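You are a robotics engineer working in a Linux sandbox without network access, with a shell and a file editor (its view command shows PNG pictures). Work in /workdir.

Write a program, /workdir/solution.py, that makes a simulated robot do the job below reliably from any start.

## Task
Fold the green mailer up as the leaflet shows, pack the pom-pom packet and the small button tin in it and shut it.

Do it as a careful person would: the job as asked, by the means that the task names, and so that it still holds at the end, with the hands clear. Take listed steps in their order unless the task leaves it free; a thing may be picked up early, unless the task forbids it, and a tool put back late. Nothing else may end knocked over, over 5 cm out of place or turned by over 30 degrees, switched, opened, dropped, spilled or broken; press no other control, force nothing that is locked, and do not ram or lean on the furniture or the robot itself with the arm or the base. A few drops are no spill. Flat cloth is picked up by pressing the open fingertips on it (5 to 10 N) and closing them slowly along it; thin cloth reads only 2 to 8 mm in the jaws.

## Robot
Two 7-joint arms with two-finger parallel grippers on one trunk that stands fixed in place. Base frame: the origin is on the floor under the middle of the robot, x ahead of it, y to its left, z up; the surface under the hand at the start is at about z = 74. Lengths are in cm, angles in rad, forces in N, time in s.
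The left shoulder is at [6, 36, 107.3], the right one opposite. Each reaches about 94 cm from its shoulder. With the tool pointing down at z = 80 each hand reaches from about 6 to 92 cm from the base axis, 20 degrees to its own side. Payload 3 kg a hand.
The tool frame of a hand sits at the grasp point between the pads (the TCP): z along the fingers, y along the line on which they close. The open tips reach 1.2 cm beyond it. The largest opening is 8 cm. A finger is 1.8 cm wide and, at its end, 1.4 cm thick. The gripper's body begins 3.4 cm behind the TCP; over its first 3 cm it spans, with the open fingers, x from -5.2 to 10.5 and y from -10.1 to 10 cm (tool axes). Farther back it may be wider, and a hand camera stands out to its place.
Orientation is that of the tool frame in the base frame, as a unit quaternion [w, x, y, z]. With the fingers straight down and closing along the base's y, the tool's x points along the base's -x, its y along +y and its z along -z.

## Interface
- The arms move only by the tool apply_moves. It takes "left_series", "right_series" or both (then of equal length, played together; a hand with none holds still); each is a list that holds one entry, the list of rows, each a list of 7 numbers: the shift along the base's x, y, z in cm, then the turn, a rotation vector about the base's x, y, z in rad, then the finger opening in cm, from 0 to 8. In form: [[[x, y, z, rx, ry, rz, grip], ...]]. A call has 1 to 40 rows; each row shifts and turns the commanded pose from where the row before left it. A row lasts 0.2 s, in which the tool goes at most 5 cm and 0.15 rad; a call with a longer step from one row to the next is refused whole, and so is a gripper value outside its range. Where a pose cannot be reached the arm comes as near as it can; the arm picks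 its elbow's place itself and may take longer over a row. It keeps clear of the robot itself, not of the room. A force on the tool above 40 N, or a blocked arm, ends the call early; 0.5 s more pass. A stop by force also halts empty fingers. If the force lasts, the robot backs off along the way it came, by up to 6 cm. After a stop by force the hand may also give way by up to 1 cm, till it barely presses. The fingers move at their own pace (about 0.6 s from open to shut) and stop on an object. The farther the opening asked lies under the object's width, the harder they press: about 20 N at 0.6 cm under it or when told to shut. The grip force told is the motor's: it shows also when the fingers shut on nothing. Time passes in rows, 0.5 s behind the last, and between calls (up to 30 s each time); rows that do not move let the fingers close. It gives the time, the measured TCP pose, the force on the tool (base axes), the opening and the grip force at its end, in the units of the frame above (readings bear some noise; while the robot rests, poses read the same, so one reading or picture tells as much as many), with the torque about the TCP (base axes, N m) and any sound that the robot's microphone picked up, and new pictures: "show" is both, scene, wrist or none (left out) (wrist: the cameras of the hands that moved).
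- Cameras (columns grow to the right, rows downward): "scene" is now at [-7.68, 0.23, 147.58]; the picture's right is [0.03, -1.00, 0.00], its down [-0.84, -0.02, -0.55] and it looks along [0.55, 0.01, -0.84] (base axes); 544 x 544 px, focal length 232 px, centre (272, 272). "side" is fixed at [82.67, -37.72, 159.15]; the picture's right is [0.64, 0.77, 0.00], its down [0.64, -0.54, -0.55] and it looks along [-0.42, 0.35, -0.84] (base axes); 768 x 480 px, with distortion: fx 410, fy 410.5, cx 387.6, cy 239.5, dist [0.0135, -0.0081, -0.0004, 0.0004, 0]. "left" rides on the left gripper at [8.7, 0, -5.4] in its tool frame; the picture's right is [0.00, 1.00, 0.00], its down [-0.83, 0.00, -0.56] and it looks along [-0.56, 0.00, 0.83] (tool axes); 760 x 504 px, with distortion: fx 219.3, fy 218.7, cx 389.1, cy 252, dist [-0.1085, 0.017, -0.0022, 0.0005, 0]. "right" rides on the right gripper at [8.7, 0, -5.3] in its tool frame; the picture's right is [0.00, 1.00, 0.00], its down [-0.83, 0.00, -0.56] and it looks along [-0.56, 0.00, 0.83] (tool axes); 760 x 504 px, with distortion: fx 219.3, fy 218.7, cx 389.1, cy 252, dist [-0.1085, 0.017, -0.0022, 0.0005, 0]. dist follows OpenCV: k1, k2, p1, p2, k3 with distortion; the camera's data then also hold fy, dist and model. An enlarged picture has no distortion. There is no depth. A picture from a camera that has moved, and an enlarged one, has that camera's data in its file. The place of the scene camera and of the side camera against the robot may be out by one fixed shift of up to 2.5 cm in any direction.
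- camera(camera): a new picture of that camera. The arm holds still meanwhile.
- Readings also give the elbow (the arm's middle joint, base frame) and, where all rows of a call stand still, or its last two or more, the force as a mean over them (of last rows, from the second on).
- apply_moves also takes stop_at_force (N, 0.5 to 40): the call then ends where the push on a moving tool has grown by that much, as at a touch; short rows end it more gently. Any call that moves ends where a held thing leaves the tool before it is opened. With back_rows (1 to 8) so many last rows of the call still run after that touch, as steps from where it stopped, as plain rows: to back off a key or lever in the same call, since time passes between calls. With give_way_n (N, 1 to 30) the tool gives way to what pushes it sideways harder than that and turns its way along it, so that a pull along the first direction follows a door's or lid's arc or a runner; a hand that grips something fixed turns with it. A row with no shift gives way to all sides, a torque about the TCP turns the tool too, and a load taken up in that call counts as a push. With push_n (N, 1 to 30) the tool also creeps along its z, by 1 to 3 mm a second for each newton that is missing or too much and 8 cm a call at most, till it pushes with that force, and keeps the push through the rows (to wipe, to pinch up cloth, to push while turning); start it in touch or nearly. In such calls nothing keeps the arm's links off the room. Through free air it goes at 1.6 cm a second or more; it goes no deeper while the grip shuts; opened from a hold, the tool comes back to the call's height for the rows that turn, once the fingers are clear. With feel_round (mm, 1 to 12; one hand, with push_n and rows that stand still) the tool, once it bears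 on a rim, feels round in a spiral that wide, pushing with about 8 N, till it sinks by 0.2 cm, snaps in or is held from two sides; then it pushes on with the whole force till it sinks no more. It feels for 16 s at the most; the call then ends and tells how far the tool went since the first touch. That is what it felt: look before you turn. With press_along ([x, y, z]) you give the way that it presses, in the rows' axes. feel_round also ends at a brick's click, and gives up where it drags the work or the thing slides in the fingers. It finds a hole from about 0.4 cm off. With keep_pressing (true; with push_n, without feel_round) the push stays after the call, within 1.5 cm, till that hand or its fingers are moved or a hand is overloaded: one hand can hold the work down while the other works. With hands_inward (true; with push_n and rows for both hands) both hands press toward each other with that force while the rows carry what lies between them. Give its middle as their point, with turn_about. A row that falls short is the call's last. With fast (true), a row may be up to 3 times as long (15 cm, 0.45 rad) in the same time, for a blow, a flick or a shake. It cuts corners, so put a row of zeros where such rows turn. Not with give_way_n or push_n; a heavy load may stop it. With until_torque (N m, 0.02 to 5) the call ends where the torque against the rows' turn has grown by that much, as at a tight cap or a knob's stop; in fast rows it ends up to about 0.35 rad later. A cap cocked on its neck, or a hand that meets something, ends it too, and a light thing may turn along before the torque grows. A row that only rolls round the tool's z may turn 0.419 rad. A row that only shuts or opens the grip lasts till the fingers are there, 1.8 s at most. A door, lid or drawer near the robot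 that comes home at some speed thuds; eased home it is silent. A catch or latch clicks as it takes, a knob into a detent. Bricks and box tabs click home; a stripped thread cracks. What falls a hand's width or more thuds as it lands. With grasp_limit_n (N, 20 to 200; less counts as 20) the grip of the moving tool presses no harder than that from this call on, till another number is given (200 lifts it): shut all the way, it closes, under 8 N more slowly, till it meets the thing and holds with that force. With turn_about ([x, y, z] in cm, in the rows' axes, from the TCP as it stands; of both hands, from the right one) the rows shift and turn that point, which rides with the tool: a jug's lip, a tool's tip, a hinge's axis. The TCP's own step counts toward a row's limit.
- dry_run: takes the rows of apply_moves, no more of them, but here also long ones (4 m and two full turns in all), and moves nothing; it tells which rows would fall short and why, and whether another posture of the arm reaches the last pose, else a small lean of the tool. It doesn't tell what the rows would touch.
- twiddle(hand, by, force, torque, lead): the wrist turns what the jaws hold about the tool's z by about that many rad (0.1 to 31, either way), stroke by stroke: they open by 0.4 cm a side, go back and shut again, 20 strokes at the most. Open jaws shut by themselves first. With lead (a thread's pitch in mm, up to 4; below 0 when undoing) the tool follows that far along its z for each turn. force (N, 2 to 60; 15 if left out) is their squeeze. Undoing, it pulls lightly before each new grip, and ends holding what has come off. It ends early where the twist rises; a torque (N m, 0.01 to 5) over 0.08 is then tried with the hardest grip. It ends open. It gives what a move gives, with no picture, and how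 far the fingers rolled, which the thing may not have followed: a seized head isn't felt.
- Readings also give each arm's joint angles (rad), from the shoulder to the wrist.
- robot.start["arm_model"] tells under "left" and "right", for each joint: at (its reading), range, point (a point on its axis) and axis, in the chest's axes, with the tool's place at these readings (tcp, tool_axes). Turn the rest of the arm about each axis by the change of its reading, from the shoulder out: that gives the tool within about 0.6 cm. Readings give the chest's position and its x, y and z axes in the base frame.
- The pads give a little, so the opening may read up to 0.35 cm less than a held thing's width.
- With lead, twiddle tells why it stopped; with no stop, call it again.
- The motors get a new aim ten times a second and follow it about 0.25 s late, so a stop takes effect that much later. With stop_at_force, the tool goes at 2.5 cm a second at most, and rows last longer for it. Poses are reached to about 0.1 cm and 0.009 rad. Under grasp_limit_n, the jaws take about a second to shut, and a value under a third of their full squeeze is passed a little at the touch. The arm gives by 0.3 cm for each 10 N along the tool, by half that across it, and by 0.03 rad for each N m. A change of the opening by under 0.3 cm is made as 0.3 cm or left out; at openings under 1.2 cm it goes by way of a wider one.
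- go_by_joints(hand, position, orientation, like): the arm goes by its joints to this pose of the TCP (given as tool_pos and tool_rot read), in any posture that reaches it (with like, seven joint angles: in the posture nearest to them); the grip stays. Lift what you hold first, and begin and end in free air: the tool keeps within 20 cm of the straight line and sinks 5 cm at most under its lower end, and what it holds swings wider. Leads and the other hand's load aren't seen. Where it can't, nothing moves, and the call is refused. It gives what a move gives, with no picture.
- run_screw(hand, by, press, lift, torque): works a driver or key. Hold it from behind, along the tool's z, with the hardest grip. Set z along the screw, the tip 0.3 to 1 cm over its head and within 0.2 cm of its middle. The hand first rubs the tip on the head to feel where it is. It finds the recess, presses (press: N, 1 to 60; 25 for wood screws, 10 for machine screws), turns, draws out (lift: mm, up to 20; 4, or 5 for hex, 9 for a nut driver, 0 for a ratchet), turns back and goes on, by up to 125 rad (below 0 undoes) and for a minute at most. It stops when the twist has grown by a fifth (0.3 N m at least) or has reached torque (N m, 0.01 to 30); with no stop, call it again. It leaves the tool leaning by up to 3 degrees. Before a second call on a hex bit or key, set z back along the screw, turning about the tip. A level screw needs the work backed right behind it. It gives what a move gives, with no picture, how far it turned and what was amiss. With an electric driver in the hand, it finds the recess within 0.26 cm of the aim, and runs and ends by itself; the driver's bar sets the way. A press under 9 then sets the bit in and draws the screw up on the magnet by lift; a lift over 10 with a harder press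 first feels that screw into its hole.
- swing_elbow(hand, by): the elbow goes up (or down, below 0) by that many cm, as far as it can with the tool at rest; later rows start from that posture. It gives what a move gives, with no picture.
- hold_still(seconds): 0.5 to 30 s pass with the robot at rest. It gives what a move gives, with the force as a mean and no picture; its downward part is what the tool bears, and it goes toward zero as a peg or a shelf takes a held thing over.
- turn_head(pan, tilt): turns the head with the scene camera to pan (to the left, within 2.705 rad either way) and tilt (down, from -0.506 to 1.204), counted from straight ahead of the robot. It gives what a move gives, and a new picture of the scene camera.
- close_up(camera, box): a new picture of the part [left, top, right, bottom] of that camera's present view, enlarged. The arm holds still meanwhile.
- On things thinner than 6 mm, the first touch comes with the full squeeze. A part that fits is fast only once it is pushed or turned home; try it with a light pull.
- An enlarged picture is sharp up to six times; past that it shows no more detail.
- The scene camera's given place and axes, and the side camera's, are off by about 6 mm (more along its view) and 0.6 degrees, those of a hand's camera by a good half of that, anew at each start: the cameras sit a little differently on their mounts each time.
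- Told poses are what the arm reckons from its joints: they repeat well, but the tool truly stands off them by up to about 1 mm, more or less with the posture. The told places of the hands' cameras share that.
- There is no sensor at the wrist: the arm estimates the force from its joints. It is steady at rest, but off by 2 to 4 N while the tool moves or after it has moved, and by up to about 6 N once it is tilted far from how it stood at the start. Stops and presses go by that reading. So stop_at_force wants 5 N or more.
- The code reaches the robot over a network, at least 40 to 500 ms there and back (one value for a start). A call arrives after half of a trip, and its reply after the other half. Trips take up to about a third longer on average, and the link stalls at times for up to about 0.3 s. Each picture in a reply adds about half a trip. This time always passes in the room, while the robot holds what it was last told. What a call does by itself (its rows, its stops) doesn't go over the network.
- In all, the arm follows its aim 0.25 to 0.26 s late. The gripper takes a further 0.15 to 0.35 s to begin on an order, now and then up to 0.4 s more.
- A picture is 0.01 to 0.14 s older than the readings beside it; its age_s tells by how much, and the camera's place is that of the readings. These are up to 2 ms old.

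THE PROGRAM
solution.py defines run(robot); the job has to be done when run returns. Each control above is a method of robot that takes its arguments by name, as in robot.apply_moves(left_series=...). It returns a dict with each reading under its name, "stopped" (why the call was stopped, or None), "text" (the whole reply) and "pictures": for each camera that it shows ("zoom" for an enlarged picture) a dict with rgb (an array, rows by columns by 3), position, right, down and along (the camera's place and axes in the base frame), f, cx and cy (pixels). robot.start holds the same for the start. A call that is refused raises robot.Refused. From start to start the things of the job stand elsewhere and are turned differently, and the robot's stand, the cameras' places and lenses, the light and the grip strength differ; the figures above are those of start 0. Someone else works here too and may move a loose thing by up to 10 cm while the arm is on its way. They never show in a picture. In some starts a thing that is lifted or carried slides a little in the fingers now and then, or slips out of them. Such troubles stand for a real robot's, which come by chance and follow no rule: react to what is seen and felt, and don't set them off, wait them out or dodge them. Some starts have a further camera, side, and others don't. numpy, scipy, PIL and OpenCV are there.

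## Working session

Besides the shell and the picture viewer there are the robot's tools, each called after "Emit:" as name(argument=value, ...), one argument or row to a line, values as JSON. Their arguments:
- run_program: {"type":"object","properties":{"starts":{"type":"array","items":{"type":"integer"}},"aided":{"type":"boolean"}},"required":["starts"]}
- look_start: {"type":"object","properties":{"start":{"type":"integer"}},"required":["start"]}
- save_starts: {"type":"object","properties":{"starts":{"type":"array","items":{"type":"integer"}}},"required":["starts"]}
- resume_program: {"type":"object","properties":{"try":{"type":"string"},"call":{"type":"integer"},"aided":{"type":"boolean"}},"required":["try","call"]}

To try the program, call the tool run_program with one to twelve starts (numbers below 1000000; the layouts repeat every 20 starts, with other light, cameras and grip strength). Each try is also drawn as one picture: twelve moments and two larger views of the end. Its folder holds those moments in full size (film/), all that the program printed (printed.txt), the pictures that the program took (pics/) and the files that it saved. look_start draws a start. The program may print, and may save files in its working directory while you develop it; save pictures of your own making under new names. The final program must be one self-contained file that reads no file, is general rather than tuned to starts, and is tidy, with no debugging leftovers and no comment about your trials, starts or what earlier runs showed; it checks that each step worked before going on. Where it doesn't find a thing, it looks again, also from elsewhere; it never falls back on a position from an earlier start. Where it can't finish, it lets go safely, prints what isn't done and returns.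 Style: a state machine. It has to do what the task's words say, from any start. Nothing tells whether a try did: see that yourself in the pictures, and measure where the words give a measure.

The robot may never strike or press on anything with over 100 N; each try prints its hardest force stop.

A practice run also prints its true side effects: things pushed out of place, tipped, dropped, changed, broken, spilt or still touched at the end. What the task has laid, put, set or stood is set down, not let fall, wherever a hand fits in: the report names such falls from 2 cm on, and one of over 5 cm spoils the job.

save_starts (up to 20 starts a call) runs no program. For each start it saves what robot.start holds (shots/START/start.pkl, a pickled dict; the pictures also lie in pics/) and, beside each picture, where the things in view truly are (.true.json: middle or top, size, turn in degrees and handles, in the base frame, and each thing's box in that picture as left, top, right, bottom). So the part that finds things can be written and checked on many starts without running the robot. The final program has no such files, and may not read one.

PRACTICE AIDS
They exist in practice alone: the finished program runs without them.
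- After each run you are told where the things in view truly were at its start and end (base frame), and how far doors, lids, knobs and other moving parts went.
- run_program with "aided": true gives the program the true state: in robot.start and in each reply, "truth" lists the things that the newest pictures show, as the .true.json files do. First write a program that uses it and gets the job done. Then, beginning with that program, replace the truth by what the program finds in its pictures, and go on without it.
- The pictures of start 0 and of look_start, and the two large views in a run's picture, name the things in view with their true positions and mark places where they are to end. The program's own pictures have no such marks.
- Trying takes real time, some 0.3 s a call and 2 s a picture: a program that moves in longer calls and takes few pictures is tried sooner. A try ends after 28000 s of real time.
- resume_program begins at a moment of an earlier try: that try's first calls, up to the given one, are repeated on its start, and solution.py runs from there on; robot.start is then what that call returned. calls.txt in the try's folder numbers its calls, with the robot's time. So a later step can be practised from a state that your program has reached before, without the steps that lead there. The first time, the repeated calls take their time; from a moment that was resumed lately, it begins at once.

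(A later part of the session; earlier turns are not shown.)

```bash
cd /workdir; wc -l src/*; cat src/1_geometry.py src/3_arms.py
```

```text
  180 src/1_geometry.py
  269 src/2_vision.py
  154 src/3_arms.py
  228 src/4_strokes.py
  107 src/5_pushing.py
  123 src/6_cell.py
  263 src/7_job.py
 1324 total
"""Fold the green mailer, pack the pom-pom packet and the button tin in it, and shut it.

Lengths are in cm and angles in degrees. The mailer's own frame has its origin under the middle
of the base, x toward the lid and y to the left. Strokes are written in that frame for the left
hand (side +1) and are mirrored for the right one (side -1).
"""
from collections import namedtuple
from dataclasses import dataclass, field, replace
from functools import partial

import cv2
import numpy as np
from scipy.optimize import least_squares, minimize
from scipy.spatial.transform import Rotation

LEFT, RIGHT = 1, -1
HAND = {LEFT: "left", RIGHT: "right"}


class Trouble(Exception):
    """A step did not go as it should."""


class Dropped(Trouble):
    """What a hand held has left it."""


# ---------------------------------------------------------------- geometry

def vec(*values):
    return np.array(values, float)


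def cos_sin(angle):
    return np.cos(np.radians(angle)), np.sin(np.radians(angle))


def wrap(angle):
    return (angle + 180) % 360 - 180


def turn(axis, angle):
    return Rotation.from_rotvec(vec(*axis) * np.radians(angle)).as_matrix()


def rotvec(matrix):
    return Rotation.from_matrix(matrix).as_rotvec()


def lean(toward, by, camera):
    """A hand whose top leans toward one azimuth, with its camera standing toward another."""
    c, s = cos_sin(toward)
    return turn((-s, c, 0), by) @ turn((0, 0, 1), camera) @ np.diag([1.0, -1.0, -1.0])


class Pose(namedtuple("Pose", "p R grip")):
    """The TCP's place, the tool's axes and the opening (None keeps it)."""

    def shifted(self, x=0.0, y=0.0, z=0.0):
        return self._replace(p=self.p + vec(x, y, z))

    def opened(self, grip):
        return self._replace(grip=grip)


def tip_at(point, R, grip=None, tip=(0, 0, 1.2)):
    """The pose that puts a point of the fingers, given in tool axes, at a place."""
    return Pose(vec(*point) - R @ vec(*tip), R, grip)


@dataclass(frozen=True)
class Frame:
    """A place and a heading on the table."""
    x: float
    y: float
    z: float
    yaw: float

    @property
    def R(self):
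        return turn((0, 0, 1), self.yaw)

    def world(self, points):
        return np.asarray(points, float) @ self.R.T + vec(self.x, self.y, self.z)

    def local(self, points):
        return (np.asarray(points, float) - vec(self.x, self.y, self.z)) @ self.R

    def pose(self, side, pose):
        """A left-hand pose in this frame, as the hand on that side takes it."""
        mirror = np.diag([1.0, side, 1.0])
        return Pose(self.world(mirror @ pose.p), self.R @ mirror @ pose.R @ mirror, pose.grip)

    def off(self, other):
        """How far the two frames are apart, at a hand's width from their origins."""
        return np.hypot(self.x - other.x, self.y - other.y) + 0.2 * abs(wrap(self.yaw - other.yaw))


# ---------------------------------------------------------------- the mailer's card

CARD = 0.3
WALL_X, WALL_TOP, SIDE_Y = 5.65, 6.6, 9.32
CENTRE = vec(5, 0, 0)  # of the flat blank's weight
LID_HINGE, LID_LENGTH = vec(5.8, 0, 6.45), 10.97
Panel = namedtuple("Panel", "parent hinge outward corners")


def cut_panels():
    """The blank: each panel with its parent, its hinge and its outline as it lies flat."""
    def both(half):
        return half + [(x, -y) for x, y in reversed(half)]

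    notch = [(-11.87 + 1.1 * c, 1.1 * s) for c, s in map(cos_sin, (15, 45, 70, 90))]
    corner = map(cos_sin, (0, 22, 45, 68, 90))
    ear = [(11.7, 8.99), (11.55, 11.85), (10.1, 14.25), (6.45, 14.25), (6.0, 13.9), (5.95, 8.99)]
    wing = [(22.4, 8.2), (20.5, 13.65), (17.0, 13.65), (16.1, 13.1), (14.4, 11.9), (13.4, 10.9),
            (12.8, 10.0), (12.35, 8.9), (12.3, 8.2)]
    panels = {
        "base": (None, (0, 0), (1, 0), both([(-5.65, 9.32), (5.65, 9.32)])),
        "front": ("base", (-5.65, 0), (-1, 0), both(notch + [(-11.87, 9.05), (-5.65, 9.05)])),
        "back": ("base", (5.65, 0), (1, 0), both([(5.65, 9.05), (11.95, 9.05)])),
        "lid": ("back", (11.95, 0), (1, 0), both([(11.95, 8.3), (22.92, 8.3)])),
        "flap": ("lid", (22.92, 0), (1, 0), both([(22.92, 7.8)] + [(26.2 + 2.42 * s, 5.38 + 2.42 * c) for c, s in corner])),
    }
    for s, name in HAND.items():
        for part, parent, y, corners in (
                ("front ear", "front", 8.99, [(-x, y) for x, y in ear]),
                ("back ear", "back", 8.99, ear),
                ("wing", "lid", 8.2, wing),
                ("outer", "base", 9.32, [(-5.85, 9.32), (-5.85, 15.63), (5.85, 15.63), (5.85, 9.32)]),
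                ("top", name + " outer", 15.63, [(-5.4, 15.63), (-5.4, 16.31), (5.4, 16.31), (5.4, 15.63)]),
                ("inner", name + " top", 16.31, [(-5.4, 16.31), (-5.1, 22.5), (5.1, 22.5), (5.4, 16.31)])):
            panels[f"{name} {part}"] = (parent, (0, s * y), (0, s), [(a, s * b) for a, b in corners])
    return {name: Panel(parent, vec(*hinge, 0), vec(*outward, 0), np.array([(x, y, 0.0) for x, y in corners]))
            for name, (parent, hinge, outward, corners) in panels.items()}


def along_rim(corners, step=0.5):
    """Points round an outline, each with the outward normal of its edge."""
    ahead = np.roll(corners, -1, 0)
    sense = np.sign(np.cross(corners, ahead)[:, 2].sum())
    points, normals = [], []
    for a, b in zip(corners, ahead):
        length = np.linalg.norm(b - a)
        count = int(length / step) + 1
        points += [a + (b - a) * (i + 0.5) / count for i in range(count)]
        normals += [np.cross(b - a, vec(0, 0, sense)) / length] * count
    return np.array(points), np.array(normals)


PANELS = cut_panels()
RIMS = {name: along_rim(panel.corners) for name, panel in PANELS.items()}


@dataclass(frozen=True)
class Mailer(Frame):
    """Where the mailer is and how far each of its creases is folded."""
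    folds: dict = field(default_factory=dict)

    def folded(self, folds):
        return replace(self, folds={**self.folds, **folds})

    def placements(self):
        """For each panel, the turn and shift that take it from the flat blank to where it is."""
        placed = {"base": (self.R, vec(self.x, self.y, self.z + CARD / 2))}
        for name, (parent, hinge, outward, _) in PANELS.items():
            if parent and self.folds.get(name):
                R, t = placed[parent]
                fold = turn((outward[1], -outward[0], 0), self.folds[name])
                placed[name] = R @ fold, t + R @ (hinge - fold @ hinge)
            elif parent:
                placed[name] = placed[parent]
        return placed

    def faces(self, eye):
        """The same, for the face of each panel that is seen from a point."""
        return {name: (R, t + R[:, 2] * np.sign(R[:, 2] @ (eye - t)) * CARD / 2)
                for name, (R, t) in self.placements().items()}



# ---------------------------------------------------------------- the arms

class Arms:
    """Moves the hands through poses and keeps the latest readings."""

    def __init__(self, robot):
        self.robot, self.reading = robot, robot.start
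        self.model = robot.start["arm_model"]
        self.aim = {side: self.pose(side) for side in HAND}
        self.clicks = 0

    def call(self, control, **arguments):
        try:
            self.reading = getattr(self.robot, control)(**arguments)
        except self.robot.Refused as refusal:
            raise Trouble(f"the robot refused a move: {refusal}") from None
        self.clicks += sum(line.count("click") for line in self.reading["text"].splitlines() if line.startswith("heard"))

    def read(self, side, name):
        return np.asarray(self.reading[f"{HAND[side]}_{name}"], float)

    def pose(self, side):
        R = Rotation.from_quat(np.roll(self.read(side, "tool_rot"), -1)).as_matrix()
        return Pose(self.read(side, "tool_pos"), R, float(np.clip(self.read(side, "opening"), 0, 8)))

    def force(self, side):
        return self.read(side, "contact_force")

    def take_stock(self, side):
        self.aim[side] = self.pose(side).opened(self.aim[side].grip)

    def wait(self, seconds):
        self.call("hold_still", seconds=seconds)

    def rows_through(self, paths, speed, spin):
        """Cut the paths into rows; gives for each hand the rows and the poses that they reach."""
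        rows, poses = {side: [] for side in paths}, {side: [self.aim[side]] for side in paths}
        for goals in zip(*paths.values()):
            legs = {side: (poses[side][-1], goal) for side, goal in zip(paths, goals)}
            steps = {side: np.r_[b.p - a.p, rotvec(b.R @ a.R.T)] for side, (a, b) in legs.items()}
            count = max(max(np.linalg.norm(d[:3]) / speed, np.linalg.norm(d[3:]) / spin) for d in steps.values())
            count = max(1, int(np.ceil(count - 1e-6)))
            for side, (a, b) in legs.items():
                grip, step = float(a.grip if b.grip is None else b.grip), steps[side] / count
                rows[side] += [[*map(float, step), grip]] * count
                poses[side] += [Pose(a.p + step[:3] * i, Rotation.from_rotvec(step[3:] * i).as_matrix() @ a.R, grip)
                                for i in range(1, count + 1)]
        return rows, poses

    def move_both(self, paths, speed=3.0, spin=0.14, **options):
        """Play paths of equal length, at most so many cm and rad a row. True if a touch ended them."""
        rows, poses = self.rows_through(paths, speed, spin)
        for first in range(0, len(next(iter(rows.values()))), 40):
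            series = {f"{HAND[side]}_series": [rows[side][first:first + 40]] for side in paths}
            self.call("apply_moves", **series, **options)
            for side in paths:
                self.aim[side] = poses[side][:first + 41][-1]
            stop = self.reading["stopped"]
            if stop:
                for side in HAND if "limit" in stop else paths:
                    self.take_stock(side)
                if "left the tool" in stop:
                    raise Dropped(stop)
                if "stop_at_force" in options:
                    return True
                raise Trouble(stop)
            for side in paths:
                if f"{HAND[side]} hand out of reach" in self.reading["text"]:
                    wanted = self.aim[side]
                    self.take_stock(side)
                    if np.linalg.norm(self.aim[side].p - wanted.p) > 1.5:
                        raise Trouble(f"the {HAND[side]} hand can't reach")
        if any(abs(self.read(side, "opening") - self.aim[side].grip) > 0.3 and self.read(side, "grip_force") < 10
               for side in paths):
            self.wait(0.7)
        return False

    def move(self, side, *path, **options):
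        return self.move_both({side: path}, **options)

    def open(self, side, grip, **options):
        try:
            self.move(side, self.aim[side].opened(grip), **options)
        except Dropped:
            self.move(side, self.aim[side].opened(grip), **options)

    def forward(self, side, joints):
        """The tool's place and axes in the chest's frame, and their derivatives by the joints."""
        model = self.model[HAND[side]]
        R, t, points, axes = np.eye(3), np.zeros(3), [], []
        for point, axis, change in zip(np.array(model["point"]), np.array(model["axis"]), joints - model["at"]):
            points.append(R @ point + t)
            axes.append(R @ axis)
            link = Rotation.from_rotvec(axis * change).as_matrix()
            R, t = R @ link, t + R @ (point - link @ point)
        p = R @ model["tcp"] + t
        return p, R @ np.transpose(model["tool_axes"]), np.r_[np.cross(axes, p - points).T, np.transpose(axes) * 30]

    def posture(self, side, pose, like):
        """Joint angles near the given ones that reach a pose; the shoulder stays if it can."""
        chest = np.array(self.reading["chest axes"])
        p, R = chest @ (pose.p - self.reading["chest position"]), chest @ pose.R
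        low, high = np.transpose(self.model[HAND[side]]["range"])
        joints = np.radians(vec(*like))
        for step in range(120):
            at, axes, slopes = self.forward(side, joints)
            miss = np.r_[p - at, rotvec(R @ axes.T) * 30]
            if np.linalg.norm(miss) < 0.02:
                break
            slopes[:, 0] *= step >= 60
            change = slopes.T @ np.linalg.solve(slopes @ slopes.T + np.eye(6), miss * min(1, 6 / np.linalg.norm(miss)))
            joints = np.clip(joints + change, low + 0.05, high - 0.05)
        return joints

    def swing(self, side, pose, like):
        """Go to a pose in free air by the joints, into a posture like the given one."""
        joints = self.posture(side, pose, like)
        for _ in range(3):
            self.call("go_by_joints", hand=HAND[side], position=pose.p.tolist(), like=joints.tolist(),
                      orientation=np.roll(Rotation.from_matrix(pose.R).as_quat(), 1).tolist())
            self.take_stock(side)
            if np.linalg.norm(self.aim[side].p - pose.p) < 0.5:
                return
        raise Trouble(f"the {HAND[side]} arm can't take its posture")

    def press(self, side, pose, newtons):
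        """Come down on a pose that just touches, and bear on it with a steady force."""
        def sag(force):
            return pose.R @ (vec(0.02, 0.02, 0.032) * (force @ pose.R))

        self.move(side, pose.shifted(z=0.8), speed=1.5)
        self.wait(0.5)
        idle, wanted = self.force(side), vec(0, 0, newtons)
        self.move(side, pose, pose.shifted(*-0.75 * sag(wanted)), speed=0.2)
        for _ in range(4):
            missing = wanted - (self.force(side) - idle)
            if abs(missing).max() < 2:
                break
            self.move(side, self.aim[side].shifted(*-0.8 * sag(missing)), speed=0.15)
        if self.force(side)[2] - idle[2] < newtons / 2:
            raise Trouble(f"the {HAND[side]} hand found nothing to bear on")

    def hover(self, side, gap):
        """Feel for the surface just under the hand, then hold the fingertips that far above it."""
        if not self.move(side, self.aim[side].shifted(z=-2.5), speed=0.1, stop_at_force=6):
            raise Trouble("no table under the hand")
        wanted = self.pose(side).p[2] + gap
        self.move(side, self.aim[side].shifted(z=gap + 0.3), speed=0.3)
        for _ in range(4):
            miss = wanted - self.pose(side).p[2]
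            if abs(miss) < 0.03:
                break
            self.move(side, self.aim[side].shifted(z=0.85 * miss), speed=0.1)
```

```bash
cd /workdir; cat src/4_strokes.py src/6_cell.py
```

```text
# ---------------------------------------------------------------- holds and strokes

DOWN = lean(0, 0, 180)
UPRIGHT = (0, 10, 10, 135, 0, 30, -20)  # the arm's posture for a hand that points down
GRASP_SLANT, GRASP_HEIGHT = 12, 1.1
Leg = namedtuple("Leg", "poses speed spin dwell", defaults=(3.0, 0.14, 0))
Stroke = namedtuple("Stroke", "like legs")  # the arm's posture, and the legs to play in it
Hold = namedtuple("Hold", "like pose way newtons wall", defaults=(0, CARD))  # a press, or a pinch on a wall

ON_BASE = Hold((40, 35, 0, 120, 25, 58, 20), tip_at((3.2, 3, 0.8), lean(0, 38, 180), 8), (2, 0, 8), 24)
ON_BACK = Hold((-10, 50, 35, 108, 10, 50, 42), tip_at((10, 7, 0.8), lean(40, 38, 210), 0), (5, 1, 9), 16)
ON_SIDE = Hold((-20, 30, 30, 141, -30, 12, -55), tip_at((0, 20.3, 0.45), lean(90, 10, 90), 8), (0, 2, 9), 15)
ON_RIM = Hold((0, 25, 15, 130, 90, 80, 15), tip_at((0, 9.15, 6.6), lean(90, 78, -90), 8, (-0.9, 0, 1)), (0, 5, 4), 16)
HANDLE = Hold((-15, 10, 40, 140, 0, 30, -70), tip_at((-WALL_X, 3, 4.6), lean(90, 0, 90), 4), (0, 0, 19))
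LEVER = HANDLE._replace(pose=tip_at((-WALL_X, 7, 4.6), lean(90, 15, 90), 4))
FRONT_PINCH = Hold((-15, -1, 28, 147, 59, 42, -126), tip_at((-WALL_X, 5.9, 5.2), lean(90, 36, 90), 4), (-0.5, 5, 9))
SIDE_PINCH = Hold((0, 15, 35, 150, -130, 50, -26), tip_at((-1.7, 9, 5.3), lean(180, 55, 0), 3.5), (-5, 0, 7), wall=0.95)


def item_grasp(x, y, z, slant=GRASP_SLANT):
    """The fingertips at a place, the hand leaning clear of the upright lid."""
    return tip_at((x, y, z), lean(180, slant, 180), tip=(0, 0, 1))


def front_wall_stroke():
    """Catch the overhanging edge on the fingers' slant, then carry the wall well past upright."""
    def by_slant(angle):
        c, s = cos_sin(angle)
        return tip_at((-WALL_X - 6.02 * c, 3, 6.02 * s), lean(180, 28, 0), 0, (0.9, 0, 0.1))

    def by_tip(angle):
        c, s = cos_sin(angle)
        R = lean(180, np.interp(angle, (60, 90, 145), (28, 15, 30)), 0)
        return tip_at((-WALL_X - 5.1 * c - 0.15 * s, 3, 0.15 + 5.1 * s - 0.15 * c), R, 0, (0.8, 0, 1.15))

    start = by_slant(0)
    return Stroke((20, 28, 38, 149, -104, 40, -26), [
        Leg([start.shifted(-1.5, 0, 12), start.shifted(-1.5, 0, 3)]),
        Leg([start.shifted(-1.3, 0, -0.4)], 1.0),
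        Leg([start.shifted(-0.5, 0, -0.4), *map(by_slant, range(0, 31, 5))], 0.25),
        Leg([*map(by_tip, (*range(30, 141, 10), 146))], 0.6, dwell=6),
        Leg([*map(by_tip, range(140, 59, -10)), by_tip(60).shifted(-1, 0, 5)], 1.0)])


def lever_pose(angle):
    """The pinch on the front wall, with the base lifted about the back wall's crease."""
    c, s = cos_sin(angle)
    R, foot = turn((0, 1, 0), 0.4 * angle), vec(-WALL_X, 0, 0)
    return Pose(vec(WALL_X - 2 * WALL_X * c, 0, 2 * WALL_X * s) + R @ (LEVER.pose.p - foot), R @ LEVER.pose.R, None)


def back_wall_stroke(rest):
    """Get under the raised end of the lid, sweep it over and slide down to press the wall itself."""
    def behind(angle, radius, slant):
        c, s = cos_sin(angle)
        R, out = lean(0, slant, 180), vec(s, 0, -c)
        tip = min(vec((0.9, 0, 1), (0.7, 0, 1.2), (-0.9, 0, 1), (-0.7, 0, 1.2)), key=lambda corner: R @ corner @ out)
        return tip_at(vec(WALL_X + radius * c, 0, 0.15 + radius * s) + 0.15 * out, R, 0, tip)

    rise = [behind(a, np.interp(a, (rest, 55, 100), (22.6, 22.1, 21)), np.interp(a, (20, 100), (-10, 18)))
            for a in np.linspace(rest - 3, 100, 14)]
    over = [behind(*key) for key in ((120, 21, 25), (128, 17, 33), (135, 12, 33), (142, 8, 30),
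                                     (147, 5.8, 25), (152, 5.7, 21), (158, 5.7, 17))]
    start, end = behind(rest - 5, 24.8, -10), behind(78, 21, 13)
    return Stroke((20, 45, 18, 80, -20, 55, 32), [
        Leg([start.shifted(-6, 8, 12), start.shifted(z=7), start]),
        Leg(rise + over[:4], 1.1),
        Leg(over[4:], 0.4, dwell=6),
        Leg([*over[-2::-1], rise[-1], end, end.shifted(z=5), end.shifted(-2, 20, 5)], 1.5)])


def flap_pusher(hinge, angle, toward, slant, camera, grip, radius, height):
    """Open jaws astride an upright flap, the outer pad bearing on it as it swings to the front."""
    c, s = cos_sin(angle)
    R, along, inward = lean(toward, slant, camera), vec(-s, c, 0), vec(-c, -s, 0)
    y = -np.sign(R[:, 1] @ inward) * grip / 2
    pose = tip_at(vec(*hinge, height) + radius * along, R, grip, (0, y, 1.2))
    pad = pose.p + vec(*[(x, y, z) for x in (-0.9, 0.9) for z in (0, 1.2)]) @ R.T
    return pose.shifted(*-inward * (((pad - vec(*hinge, 0)) @ inward).max() + CARD / 2))


def back_ear_stroke():
    way = [flap_pusher((WALL_X, 8.99), *key) for key in (
        (0, 88, 28, 92, 8, 4.5, 1.4), (15, 90, 28, 96, 7.8, 4.5, 1.4), (30, 94, 28, 106, 6.8, 4.5, 1.7),
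        (50, 102, 25, 130, 5.4, 4.5, 2.8), (70, 120, 17, 156, 4.4, 4.5, 3.6), (90, 180, 13, 174, 3.4, 4.5, 3.8),
        (110, 200, 15, 180, 3, 4.5, 4), (130, 200, 16, 180, 3, 4.4, 4.1), (150, 195, 17, 180, 3, 4.3, 4.2),
        (165, 190, 17, 180, 3, 4.2, 4.2), (175, 190, 17, 180, 3, 4.2, 4.2))]
    loose = way[5].opened(4)
    return Stroke((-5, 22, 18, 131, 50, 34, -122), [
        Leg([way[0].shifted(2.5, 6, 3), way[0].shifted(2.5)]),
        Leg(way[:9], 0.5, 0.08),
        Leg(way[9:], 0.4, dwell=5),
        Leg([*way[9:5:-1], loose, loose.shifted(-1, 1, 6)], 1.2)])


def front_ear_stroke():
    def pushing(angle):
        c, s = cos_sin(angle)
        radius, height = np.interp(angle, (-20, 40), (4.4, 4.1)), np.interp(angle, (30, 145), (2.3, 3.5))
        point = vec(-WALL_X, 8.99, height) + radius * vec(s, c, 0) - CARD / 2 * vec(c, -s, 0)
        return tip_at(point, lean(90, 38, 180), 8, (np.interp(angle, (85, 95), (-0.8, 0.8)), 4, 1.2))

    way = [*map(pushing, (*range(-20, 121, 20), 135, 145))]
    return Stroke((10, 10, 10, 140, 80, 30, -50), [
        Leg([way[0].shifted(-2, 2, 6), way[0].shifted(-2, 0, 0.3), way[0]], 2.0),
        Leg(way[:3], 0.5, 0.1),
        Leg(way[3:], 0.7, 0.1, dwell=5),
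        Leg([*way[8:4:-1], way[5].shifted(0, 2, 6)], 1.2)])


def back_wall_nudge():
    """Tip the back wall in by its lid and let it come back slowly, so that it stays upright."""
    def at(x, y, z):
        return tip_at((x, y, z), DOWN, 0)

    return Stroke(UPRIGHT, [
        Leg([at(4, 20, 27), at(15.5, 4, 27), at(15.5, 4, 20)]),
        Leg([at(10, 4, 21), at(3.3, 4, 21.3)], 0.8, dwell=2),
        Leg([at(9, 4, 21.3), at(11, 4, 27)], 0.5),
        Leg([at(2, 20, 27)])])


def side_hook(x, y, z, slant=33):
    return tip_at((x, y, z), lean(90, slant, 180), 8, (0, 4, 1.2))


def side_arc(angle):
    """The outer pad under the end of the side's panels, which stand at an angle."""
    (c, s), slant = cos_sin(angle), np.interp(angle, (30, 90), (33, 15))
    lean_c, lean_s = cos_sin(slant)
    y = SIDE_Y + 13.2 * c + 0.15 * s - 1.5 * lean_s + np.interp(angle, (50, 90), (0, 0.3))
    return side_hook(np.interp(angle, (15, 60), (-4.2, -2)), y, 0.15 + 13.2 * s - 1.5 * lean_c, slant)


def roll_stroke():
    """Stand the side up and roll its inner panel over the ears, ending with the jaws astride both."""
    def jaws(y, z, grip, slant=19):
        c, s = cos_sin(slant)
        return Pose(vec(np.interp(z, (5, 10), (-1.8, -3)), y + grip / 2, z + 1.2 * c + 0.7 * s), lean(180, slant, 180), grip)

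    def standing(angle):
        c, s = cos_sin(angle)
        return jaws(SIDE_Y + 13.2 * c + 0.15 * s + 1.45, 13.2 * s - 2, 4.9)

    def rolling(angle):
        (c, s), (half_c, half_s) = cos_sin(angle), cos_sin(angle / 2)
        radius = np.interp(angle, (0, 90), (4.7, 5.4))
        return jaws(SIDE_Y - 0.68 * half_s - radius * s + 0.15 * c + 1.45, 6.46 + 0.68 * half_c + radius * c + 0.15 * s, 4.9)

    def astride(angle):
        c, s = cos_sin(angle)
        y = 8.64 - 4.05 * c - 0.15 * s
        return jaws(y, 6.55 - 4.05 * s + 0.15 * c, 9.5 - y, np.interp(angle, (10, 50), (19, 4)))

    return Stroke((15, -12, -4, 152, -12, 21, 21), [
        Leg([standing(38).shifted(z=8), standing(38)], 2.0),
        Leg([*map(standing, range(38, 91, 4))], 0.8),
        Leg([*map(rolling, range(10, 91, 10))], 0.6),
        *[Leg([astride(angle)], 0.25) for angle in (10, 25, 40, 50, 60, 70)]])


def side_jaws(y, z, grip):
    return Pose(vec(-1.8, y, z), lean(180, 4, 180), grip)


def wing_stroke():
    """Like a back ear, but higher and ahead of the hinge, as the lid gives way to the push."""
    way = [flap_pusher((5.3 - 2.2 * cos_sin(key[0])[0] * min(1, (key[0] + 5) / 20), 8.2), *key, 4, 11.5) for key in (
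        (-5, 88, 28, 92, 8), (15, 90, 28, 96, 7.8), (30, 94, 28, 106, 6.8), (50, 102, 25, 130, 5.4),
        (70, 120, 19, 156, 4.4), (90, 180, 18, 174, 3.4), (110, 195, 20, 180, 3), (130, 195, 20, 180, 3),
        (145, 190, 20, 180, 3), (155, 190, 20, 180, 3))]
    loose = way[5].opened(4.5)
    return Stroke((-10, 18, 33, 135, 41, 26, -104), [
        Leg([way[0].shifted(2.5, 8, 3), way[0].shifted(2.5)]),
        Leg(way, 0.5, 0.08, dwell=5),
        Leg(way[-2:4:-1], 1.2),
        Leg([loose, loose.shifted(-3, 1, 8)])])


def lid_end(lid, y):
    """The flap's crease, with the lid leaning forward by an angle from upright."""
    c, s = cos_sin(lid)
    return LID_HINGE + vec(-LID_LENGTH * s, y, LID_LENGTH * c)


def flap_stroke(rest):
    """Pinch the tuck flap and kink it against the lid, which bends back meanwhile."""
    def along_flap(lid, flap, grip=None, radius=4.6):
        c, s = cos_sin(flap)
        return Pose(lid_end(lid, 3.5) + radius * vec(-s, 0, c), lean(180, flap, 90), grip)

    start = along_flap(rest, rest, 4)
    return Stroke((-10, 24, 46, 112, -21, 53, -44), [
        Leg([start.shifted(0, 16, 8), start.shifted(z=6), start], 2.0),
        Leg([start.opened(1.2)]), Leg([start.opened(0)]),
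        Leg([along_flap(*key) for key in ((-12, 15), (-25, 30), (-35, 45), (-45, 60))], 0.5, 0.08, dwell=5),
        Leg([along_flap(-30, 45), along_flap(-20, 40)], 0.7),
        Leg([along_flap(-20, 40, 4)]), Leg([along_flap(-20, 40, 4, 10)])])


def closing_stroke():
    """Take lid and flap between the fingertips, steer the flap in behind the front wall and press home."""
    def jaws(front, slant, grip):
        c, s = cos_sin(slant)
        return tip_at(front + vec(c, 0, s) * grip / 2, lean(180, slant, 90), grip)

    def on_flap(lid, flap, slant, slack=0.0):
        c, s = cos_sin(lid + flap)
        front = lid_end(lid, 3) + 4.2 * vec(-s, 0, c) + 0.15 * vec(c, 0, s)
        (c, s), across = cos_sin(lid), cos_sin(lid - slant)[0]
        return jaws(front, slant, min(8, (0.15 - (front - lid_end(lid, 3)) @ vec(c, 0, s)) / across + slack))

    def on_lid(lid, x, z):
        (c, s), front = cos_sin(lid), vec(x, 3, z)
        return jaws(front, np.degrees(np.arcsin((0.15 - (front - LID_HINGE) @ vec(c, 0, s)) / 6)) - 90 + lid, 6)

    steer = [on_flap(*key) for key in (
        (-20, 70, -15, 3.6), (-18, 90, -15, 3.6), (-17, 104, -15, 3.6), (-17, 104, -15, 2.4), (-17, 104, -15, 1.2),
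        (-15, 105, -15), (0, 109, -13), (15, 109, -5), (30, 109, 5), (45, 109, 14), (55, 109, 17), (60, 108, 18))]
    home = [on_lid(*key) for key in ((66, -4.8, 7.1), (72, -4.9, 7.1), (78, -5.1, 7.1), (84, -5.6, 7.3),
                                     (89, -6, 7.3), (93, -6, 7.3), (96, -6, 7.3))]
    return Stroke((-10, 24, 46, 112, -21, 53, -44), [
        Leg([steer[0].shifted(0, 16, 7), steer[0].shifted(z=5), steer[0].shifted(z=1)], 2.0),
        *[Leg([pose], 0.5, 0.08) for pose in steer],
        *[Leg([pose], 0.3, 0.05) for pose in home[:-1]],
        Leg(home[-1:], 0.3, 0.05, dwell=6),
        Leg([home[-1].shifted(z=1)], 0.3), Leg([home[-1].shifted(z=10)])])

# ---------------------------------------------------------------- looking and holding

class Workplace:
    """What is known of the table and the mailer, and the ways to look at it and to hold it."""

    def __init__(self, robot):
        self.robot, self.arms = robot, Arms(robot)
        self.table = Table(z=74.0, edge=None, far=None)
        self.mailer = self.scene = None
        self.mounts = {"scene": None, "left": None, "right": None}
        self.holds = {LEFT: None, RIGHT: None}

    def view(self, camera):
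        self.arms.wait(0.5)
        return View(self.robot.camera(camera=camera)["pictures"][camera], self.mounts[camera])

    def zoom(self, point, reach):
        """The head's enlarged view of what lies within reach of a point."""
        scene = View(self.scene, self.mounts["scene"])
        half = min(reach / scene.pixel_size(point), min(scene.centre))
        u, v = np.clip(scene.project(point), half, vec(*scene.rgb.shape[1::-1]) - half)
        reply = self.robot.close_up(camera="scene", box=[int(u - half), int(v - half), int(u + half), int(v + half)])
        return View(reply["pictures"]["zoom"], self.mounts["scene"])

    def look(self, *creases, expected=None):
        """Find the mailer again, and how far the given creases are folded."""
        guess = expected or self.mailer
        for reach, yaws in ((32, None), (45, range(-30, 31, 5)), (70, range(-180, 180, 5))):
            view = self.zoom(guess.world((5, 0, 4)), reach)
            start = guess if yaws is None else match_coarsely(view, guess, guess.yaw + np.array(yaws))
            found, _, share = fit_edges([view.picture], start, creases, self.mounts["scene"])
            if share > 0.6:
                self.mailer = found
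                return view
        raise Trouble("the mailer isn't seen as it should look")

    def in_place(self):
        """Whether what the hands leave to be seen of the mailer agrees with where it was."""
        view = self.zoom(self.mailer.world((5, 0, 4)), 32)
        return find_edges(view, self.mailer, 0.6 / view.pixel_size(self.mailer.world(CENTRE)))[3] > 0.6

    def ready(self, side, R, like, grip=None):
        """Stand by at that side of the table, with the hand so turned and the arm in a posture."""
        pose, now = Pose(vec(48, 27 * side, self.table.z + 38) + 14 * R[:, 2], R, grip), self.arms.aim[side]
        if np.linalg.norm(pose.p - now.p) > 0.5 or np.linalg.norm(rotvec(R @ now.R.T)) > 0.03:
            self.arms.swing(side, pose, like)
        if grip is not None and grip != now.grip:
            self.arms.open(side, grip)

    def rest(self, side, grip=None):
        self.ready(side, DOWN, UPRIGHT, grip)

    def move(self, side, *path, **options):
        """Move through poses that are given for the left hand in the mailer's frame."""
        return self.arms.move(side, *(self.mailer.pose(side, pose) for pose in path), **options)

    def play(self, side, stroke):
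        if stroke.like:
            first = self.mailer.pose(side, stroke.legs[0].poses[0])
            self.rest(side)
            self.ready(side, first.R, stroke.like, first.grip)
        for leg in stroke.legs:
            try:
                self.move(side, *leg.poses, speed=leg.speed, spin=leg.spin)
            except Dropped:
                if len(leg.poses) > 1:
                    raise
                self.move(side, *leg.poses, speed=leg.speed, spin=leg.spin)
            if leg.dwell:
                self.arms.wait(leg.dwell)

    def hold(self, side, hold):
        """Take a hold on the mailer, unless the hand has it already."""
        if self.holds[side] is hold:
            return
        self.let_go(side)
        for _ in range(3):
            self.rest(side)
            self.ready(side, self.mailer.pose(side, hold.pose).R, hold.like, hold.pose.grip)
            self.move(side, hold.pose.shifted(*hold.way).shifted(z=3))
            if self.in_place():
                break
            self.rest(side)
            self.look()
        self.holds[side] = hold
        if hold.newtons:
            self.move(side, hold.pose.shifted(*hold.way), hold.pose.shifted(z=2))
            self.arms.press(side, self.mailer.pose(side, hold.pose), hold.newtons)
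            return
        sag = 0 if hold is SIDE_PINCH else -0.45
        self.move(side, hold.pose.shifted(*hold.way).shifted(sag), hold.pose.shifted(sag), speed=2)
        self.move(side, hold.pose.shifted(sag / 3).opened(hold.wall + 0.9))
        self.move(side, hold.pose.opened(0), grasp_limit_n=200)
        if abs(self.arms.read(side, "opening") - hold.wall) > 0.25:
            raise Trouble("the fingers didn't close on the wall")

    def let_go(self, side):
        hold, self.holds[side] = self.holds[side], None
        if hold is None:
            return
        if hold.newtons:
            self.arms.move(side, self.arms.pose(side).shifted(z=0.6).opened(None), speed=0.4)
        else:
            self.arms.open(side, 3)
        way = self.mailer.R @ (vec(*hold.way) * (1, side, 1))
        self.arms.move(side, self.arms.aim[side].shifted(*way))
        self.rest(side)

    def let_go_all(self):
        for side in HAND:
            self.let_go(side)

    def drag(self, side, x):
        """Slide the mailer by its front wall to the middle of the table, square to the robot."""
        self.hold(side, HANDLE)
        start = self.mailer
        way = [replace(start, x=start.x + (x - start.x) * t, y=start.y * (1 - t), yaw=start.yaw * (1 - t))
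               for t in np.linspace(0, 1, 9)]
        grasp = HANDLE.pose.opened(None)
        self.arms.move(side, *(place.pose(side, grasp).shifted(z=0.2) for place in way), way[-1].pose(side, grasp),
                       speed=1.5, spin=0.08)
        self.look(expected=way[-1])
```

```bash
cd /workdir; cat src/7_job.py
```

```text
# ---------------------------------------------------------------- the job

class Job(Workplace):
    """The state machine. Each state is a method that does one step and checks it."""

    def states(self):
        return [
            ("find the mailer", self.survey),
            ("make room for the blank", self.make_room),
            ("square the blank to the table's edge", self.square_blank),
            ("make room for the hands", self.make_room),
            ("raise the front wall", self.raise_front_wall),
            ("loosen the back wall", self.loosen_back_wall),
            ("raise the back wall", self.raise_back_wall),
            ("bring the mailer within easy reach", self.centre_mailer),
            *[(f"turn in the {HAND[side]} {end} ear", partial(self.turn_in_ear, side, end))
              for side in (RIGHT, LEFT) for end in ("back", "front")],
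            *[(f"{verb} the {HAND[side]} side wall", partial(step, side))
              for side in (RIGHT, LEFT) for verb, step in (("raise", self.raise_side), ("lock", self.lock_side))],
            *[(f"pack the {item.name}", partial(self.pack, item)) for item in (PACKET, TIN)],
            *[(f"fold the {HAND[side]} wing", partial(self.fold_wing, side)) for side in (RIGHT, LEFT)],
            ("fold the tuck flap", self.fold_flap),
            ("shut the lid", self.shut_lid)]

    # ---- finding things

    def survey(self):
        """Find the blank and the table, and learn from them how the cameras sit."""
        for side in HAND:
            self.arms.move(side, Pose(vec(48, 32 * side, self.table.z + 30), DOWN, 8))
        self.scene = self.robot.turn_head(pan=0.0, tilt=0.97)["pictures"]["scene"]
        blank = match_coarsely(View(self.scene), Mailer(50, 0, self.table.z, 0), range(-180, 180, 5))
        middle, pictures = blank.world(CENTRE), []
        for camera, slant, reach in ((180, 0, 6), (90, 18, -2), (0, 0, 7)):
            place = middle + vec(reach, 0, 26) @ turn((0, 0, 1), camera)
            self.arms.move(RIGHT, Pose(place, lean(180 - camera, slant, -camera), None), speed=4)
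            pictures.append(self.view("right").picture)
        self.rest(RIGHT)
        sights = [match_coarsely(View(picture), blank, blank.yaw + np.arange(-6, 7, 3)) for picture in pictures]
        blank, self.mounts["right"], share = fit_edges(pictures, sights[1], loose_mount=HAND_MOUNT)
        if share < 0.75:
            raise Trouble("the hand's camera doesn't see a flat blank")
        self.mounts["scene"] = None
        view = self.zoom(blank.world(CENTRE), 34)
        seen = match_coarsely(view, blank, blank.yaw + np.arange(-3, 4, 3))
        shift = np.r_[view.axes @ vec(blank.x - seen.x, blank.y - seen.y, 0), 0, 0, 0]
        _, self.mounts["scene"], share = fit_edges([view.picture], blank, (), shift, HEAD_MOUNT, move=False)
        edge = find_table_edge(View(pictures[-1], self.mounts["right"]), blank)
        if share < 0.75 or np.linalg.norm(self.mounts["scene"][:3]) > 5.5 or edge is None:
            raise Trouble("the cameras don't agree")
        self.mailer = blank
        self.table = Table(self.table.z, edge, find_far_limit(View(self.scene, self.mounts["scene"]), blank, edge))

    def locate(self, item):
        """Where the item lies on the table, by the head's camera."""
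        for y, reach in ((20 * item.side, 40), (0, 75)):
            view = self.zoom(vec(self.table.edge + 22, y, self.table.z), reach)
            place = find_item(view, item, self.table.z, self.table.edge)
            if place:
                return place
        raise Trouble(f"the {item.name} isn't seen")

    # ---- moving the things to pack

    def pick(self, item, slant):
        """Grasp the item with the hand leaning toward the robot by an angle, and lift it a little."""
        side, place = item.side, self.locate(item)
        place = replace(place, yaw=(place.yaw + 95) % 180 - 95 if item is PACKET else 0)
        self.rest(side, item.width + 2.6)
        for height in (13, 5, 5, 5):
            aimed_at = place
            self.arms.move(side, *(place.pose(LEFT, item_grasp(0, 0, z, slant)) for z in (13, height)), speed=4)
            place = find_item(self.view(HAND[side]), item, place.z, self.table.edge, near=place)
            if place is None:
                raise Trouble(f"the {item.name} isn't under the hand")
            place = replace(place, yaw=aimed_at.yaw + (wrap(2 * (place.yaw - aimed_at.yaw)) / 2 if item is PACKET else 0))
            if height < 13 and place.off(aimed_at) < 1.2:
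                break
        self.arms.move(side, place.pose(LEFT, item_grasp(0, 0, 3.2, slant)))
        if self.arms.move(side, place.pose(LEFT, item_grasp(0, 0, GRASP_HEIGHT, slant)), speed=0.4, stop_at_force=8):
            raise Trouble(f"a finger came down on the {item.name}")
        self.arms.open(side, 0, grasp_limit_n=20)
        self.arms.move(side, self.arms.aim[side].shifted(z=0.8), speed=0.5)
        if abs(self.arms.read(side, "opening") - item.width) > 0.5:
            raise Trouble(f"the {item.name} isn't in the fingers")

    def set_down(self, item, pose):
        """Lower the item toward a pose till something bears it or the hand, and let go."""
        self.arms.move(item.side, pose, speed=0.2, stop_at_force=6)
        self.arms.move(item.side, self.arms.pose(item.side).shifted(z=0.1).opened(item.width + 0.8))
        self.arms.wait(0.5)
        self.arms.move(item.side, self.arms.aim[item.side].shifted(-1, 0, 9), grasp_limit_n=200)
        self.rest(item.side)

    def make_room(self):
        """Move the things to pack out of the way of the blank and of the hands."""
        def in_the_way(x, y):
            return abs(y) < 32.5 or x < (self.work_x() + 4.5 if abs(y) < 38 else 47)

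        self.things = []
        for item in (PACKET, TIN):
            place, y = self.locate(item), 33.5 * item.side
            card = flat(self.mailer.world(np.vstack([points for points, _ in RIMS.values()])))
            free = [x for x in np.arange(self.table.edge + 7, min(self.table.far - 8, 70))
                    if not in_the_way(x, y) and abs(card - complex(x, y)).min() > 7]
            if in_the_way(place.x, place.y) and free:
                spot = Frame(min(free, key=lambda x: abs(x - place.x)), y, self.table.z, 55 if item is PACKET else 0)
                self.pick(item, -18)
                put = spot.pose(LEFT, item_grasp(0, 0, GRASP_HEIGHT, -18))
                self.arms.move(item.side, put.shifted(z=0.8), speed=1.5, spin=0.1)
                self.set_down(item, put)
                place = self.locate(item)
            self.things.append(complex(place.x, place.y))

    def pack(self, item):
        side = item.side
        self.let_go_all()
        self.look()
        self.pick(item, GRASP_SLANT)
        x, y = item.spot
        self.arms.move(side, self.arms.aim[side].shifted(z=9))
        self.arms.move(side, *(self.mailer.pose(LEFT, item_grasp(*point)) for point in ((-4, 14 * side, 11), (x - 1, y, 10))))
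        held = find_item(self.view(HAND[side]), item, self.table.z + 10 - GRASP_HEIGHT, self.table.edge)
        if held is None:
            raise Trouble(f"the {item.name} isn't seen in the fingers")
        x -= np.clip(self.mailer.local((held.x, held.y, 0))[0] - (x - 1), -1.5, 1.5)
        print("   held", self.mailer.local((held.x, held.y, 0))[:2], held.yaw)
        self.arms.move(side, *(self.mailer.pose(LEFT, item_grasp(x, y, z)) for z in (9, 3.4)), speed=1)
        self.set_down(item, self.mailer.pose(LEFT, item_grasp(x, y, 1.5)))

    # ---- folding the tray

    def square_blank(self):
        planner = PushPlanner(self.table)
        for _ in range(24):
            self.look()
            if planner.distance(flat(self.mailer.world(CENTRE)), np.exp(1j * np.radians(self.mailer.yaw))) < 0.8:
                return
            push = planner.plan(self.mailer, self.things)
            if push is None:
                break
            self.push(push)
        raise Trouble("the blank can't be pushed to the table's edge")

    def push(self, push):
        side = LEFT if np.mean(push.track, 0)[1] > 0 else RIGHT
        R = lean(0, 0, side * ((side * push.normal + 60) % 180 + 30))
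        track = [tip_at((x, y, self.table.z), R, 0) for x, y in push.track]
        self.rest(side, 0)
        self.arms.move(side, track[0].shifted(z=14), track[0].shifted(z=3), speed=4)
        self.arms.move(side, track[0].shifted(z=0.7), speed=1)
        self.arms.hover(side, 0.13)
        height = self.arms.aim[side].p[2] - track[0].p[2]
        self.arms.move(side, *(pose.shifted(z=height) for pose in track[1:]), speed=0.5, stop_at_force=9)
        away = -0.8 * vec(*cos_sin(push.normal), 0)
        self.arms.move(side, self.arms.aim[side].shifted(*away).shifted(z=0.4), speed=0.5)
        self.arms.move(side, self.arms.aim[side].shifted(z=12), speed=4)
        self.rest(side)
        self.look(expected=push.result)

    def raise_front_wall(self):
        self.hold(LEFT, ON_BASE)
        self.play(RIGHT, front_wall_stroke())
        self.let_go(LEFT)
        self.rest(RIGHT)
        self.look(expected=self.mailer.folded({"front": 82}))

    def loosen_back_wall(self):
        """Lift the base against the back wall, so that the lid stands off the table afterward."""
        self.drag(RIGHT, max(min(self.table.far - 32, 49), self.table.edge + 6.5))
        self.hold(RIGHT, LEVER)
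        self.hold(LEFT, ON_BACK)
        self.move(RIGHT, *map(lever_pose, range(0, 66, 5)), speed=1)
        self.arms.wait(5)
        self.move(RIGHT, *map(lever_pose, range(60, 34, -5)), speed=1)
        self.let_go(LEFT)
        self.move(RIGHT, *map(lever_pose, range(30, -1, -5)), speed=1)
        self.look("back", expected=self.mailer.folded({"back": 25}))

    def raise_back_wall(self):
        self.hold(LEFT, ON_SIDE)
        self.let_go(RIGHT)
        self.look("back")
        self.play(RIGHT, back_wall_stroke(self.mailer.folds["back"]))
        self.rest(RIGHT)
        self.look("back", expected=self.mailer.folded({"back": 80}))

    def work_x(self):
        """Where the base has to be for the arms to get at all its sides."""
        return max(min(self.table.far - 17, 52), self.table.edge + 9)

    def centre_mailer(self):
        self.let_go(LEFT)
        self.drag(RIGHT, self.work_x())
        self.let_go(RIGHT)

    def turn_in_ear(self, side, end):
        self.let_go(side)
        self.hold(-side, ON_SIDE)
        self.play(side, back_ear_stroke() if end == "back" else front_ear_stroke())
        self.rest(side)
        self.look(expected=self.mailer.folded({f"{HAND[side]} {end} ear": 88}))

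    def raise_side(self, side):
        """Lift the mailer by its front wall, hook a fingertip under the side and swing it up."""
        self.let_go(side)
        self.hold(-side, FRONT_PINCH)
        if side == RIGHT:
            self.play(side, back_wall_nudge())
        grasp, put = self.arms.aim[-side], partial(self.mailer.pose, side)
        self.play(side, Stroke((0, 25, 20, 135, 75, 40, -55), [Leg([side_hook(-4.2, 24.5, 6)])]))
        self.arms.move_both({side: [put(side_hook(-4.2, 24, 1.15))], -side: [grasp.shifted(z=3 if side == RIGHT else 2.2)]}, 1)
        self.move(side, side_hook(-4.2, 21.6, 1.15), speed=0.4)
        self.arms.move_both({side: [put(side_hook(-4.2, 21.4, 1.3)), put(side_arc(15))],
                             -side: [grasp.shifted(z=0.3), grasp.shifted(z=-0.2)]}, 0.4)
        self.play(side, Stroke(None, [Leg([*map(side_arc, range(20, 91, 5))], 0.8, dwell=4),
                                      Leg([*map(side_arc, range(85, 44, -10)), side_arc(45).shifted(0, 1, 5)], 1.5)]))
        self.rest(side)
        self.look(expected=self.mailer.folded({f"{HAND[side]} outer": 48}))

    def lock_side(self, side):
        """Roll the inner panel in, squeeze its tabs over their slots and press them in with the palm."""
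        self.play(side, roll_stroke())
        self.arms.open(-side, 1.3)
        self.arms.clicks = 0
        for push in (3.1, 2.8):
            self.play(side, Stroke(None, [Leg([side_jaws(*key)], 0.1, dwell=1) for key in (
                (8.6, 4.05, 1.8), (8.8, 4.05, 1.4), (9, 4.05, 0), (9.2, 4.05, 1.3), (9.2, push, 1.3))]))
            if self.arms.clicks >= 2:
                break
        self.play(side, Stroke(None, [Leg([side_jaws(9.2, 4, 3)], 0.3), Leg([side_jaws(9.2, 13, 3).shifted(-1)])]))
        self.rest(side)
        self.let_go(-side)
        name = HAND[side]
        self.look(expected=self.mailer.folded({f"{name} outer": 90, f"{name} top": 85, f"{name} inner": 95, "front": 88, "back": 88}))

    # ---- shutting the lid

    def fold_wing(self, side):
        self.let_go(side)
        self.hold(-side, SIDE_PINCH)
        self.play(side, wing_stroke())
        self.rest(side)
        self.look("lid", expected=self.mailer.folded({f"{HAND[side]} wing": 90}))

    def fold_flap(self):
        self.play(LEFT, flap_stroke(self.mailer.folds["lid"] + self.mailer.folds["back"] - 90))
        self.rest(LEFT)
        self.look("lid", expected=self.mailer.folded({"lid": -20, "flap": 60}))

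    def shut_lid(self):
        self.hold(RIGHT, ON_RIM)
        self.play(LEFT, closing_stroke())
        self.rest(LEFT)
        self.let_go(RIGHT)
        self.look(expected=self.mailer.folded({"lid": 90, "flap": 90}))


def run(robot):
    job = Job(robot)
    for name, state in job.states():
        state()
```

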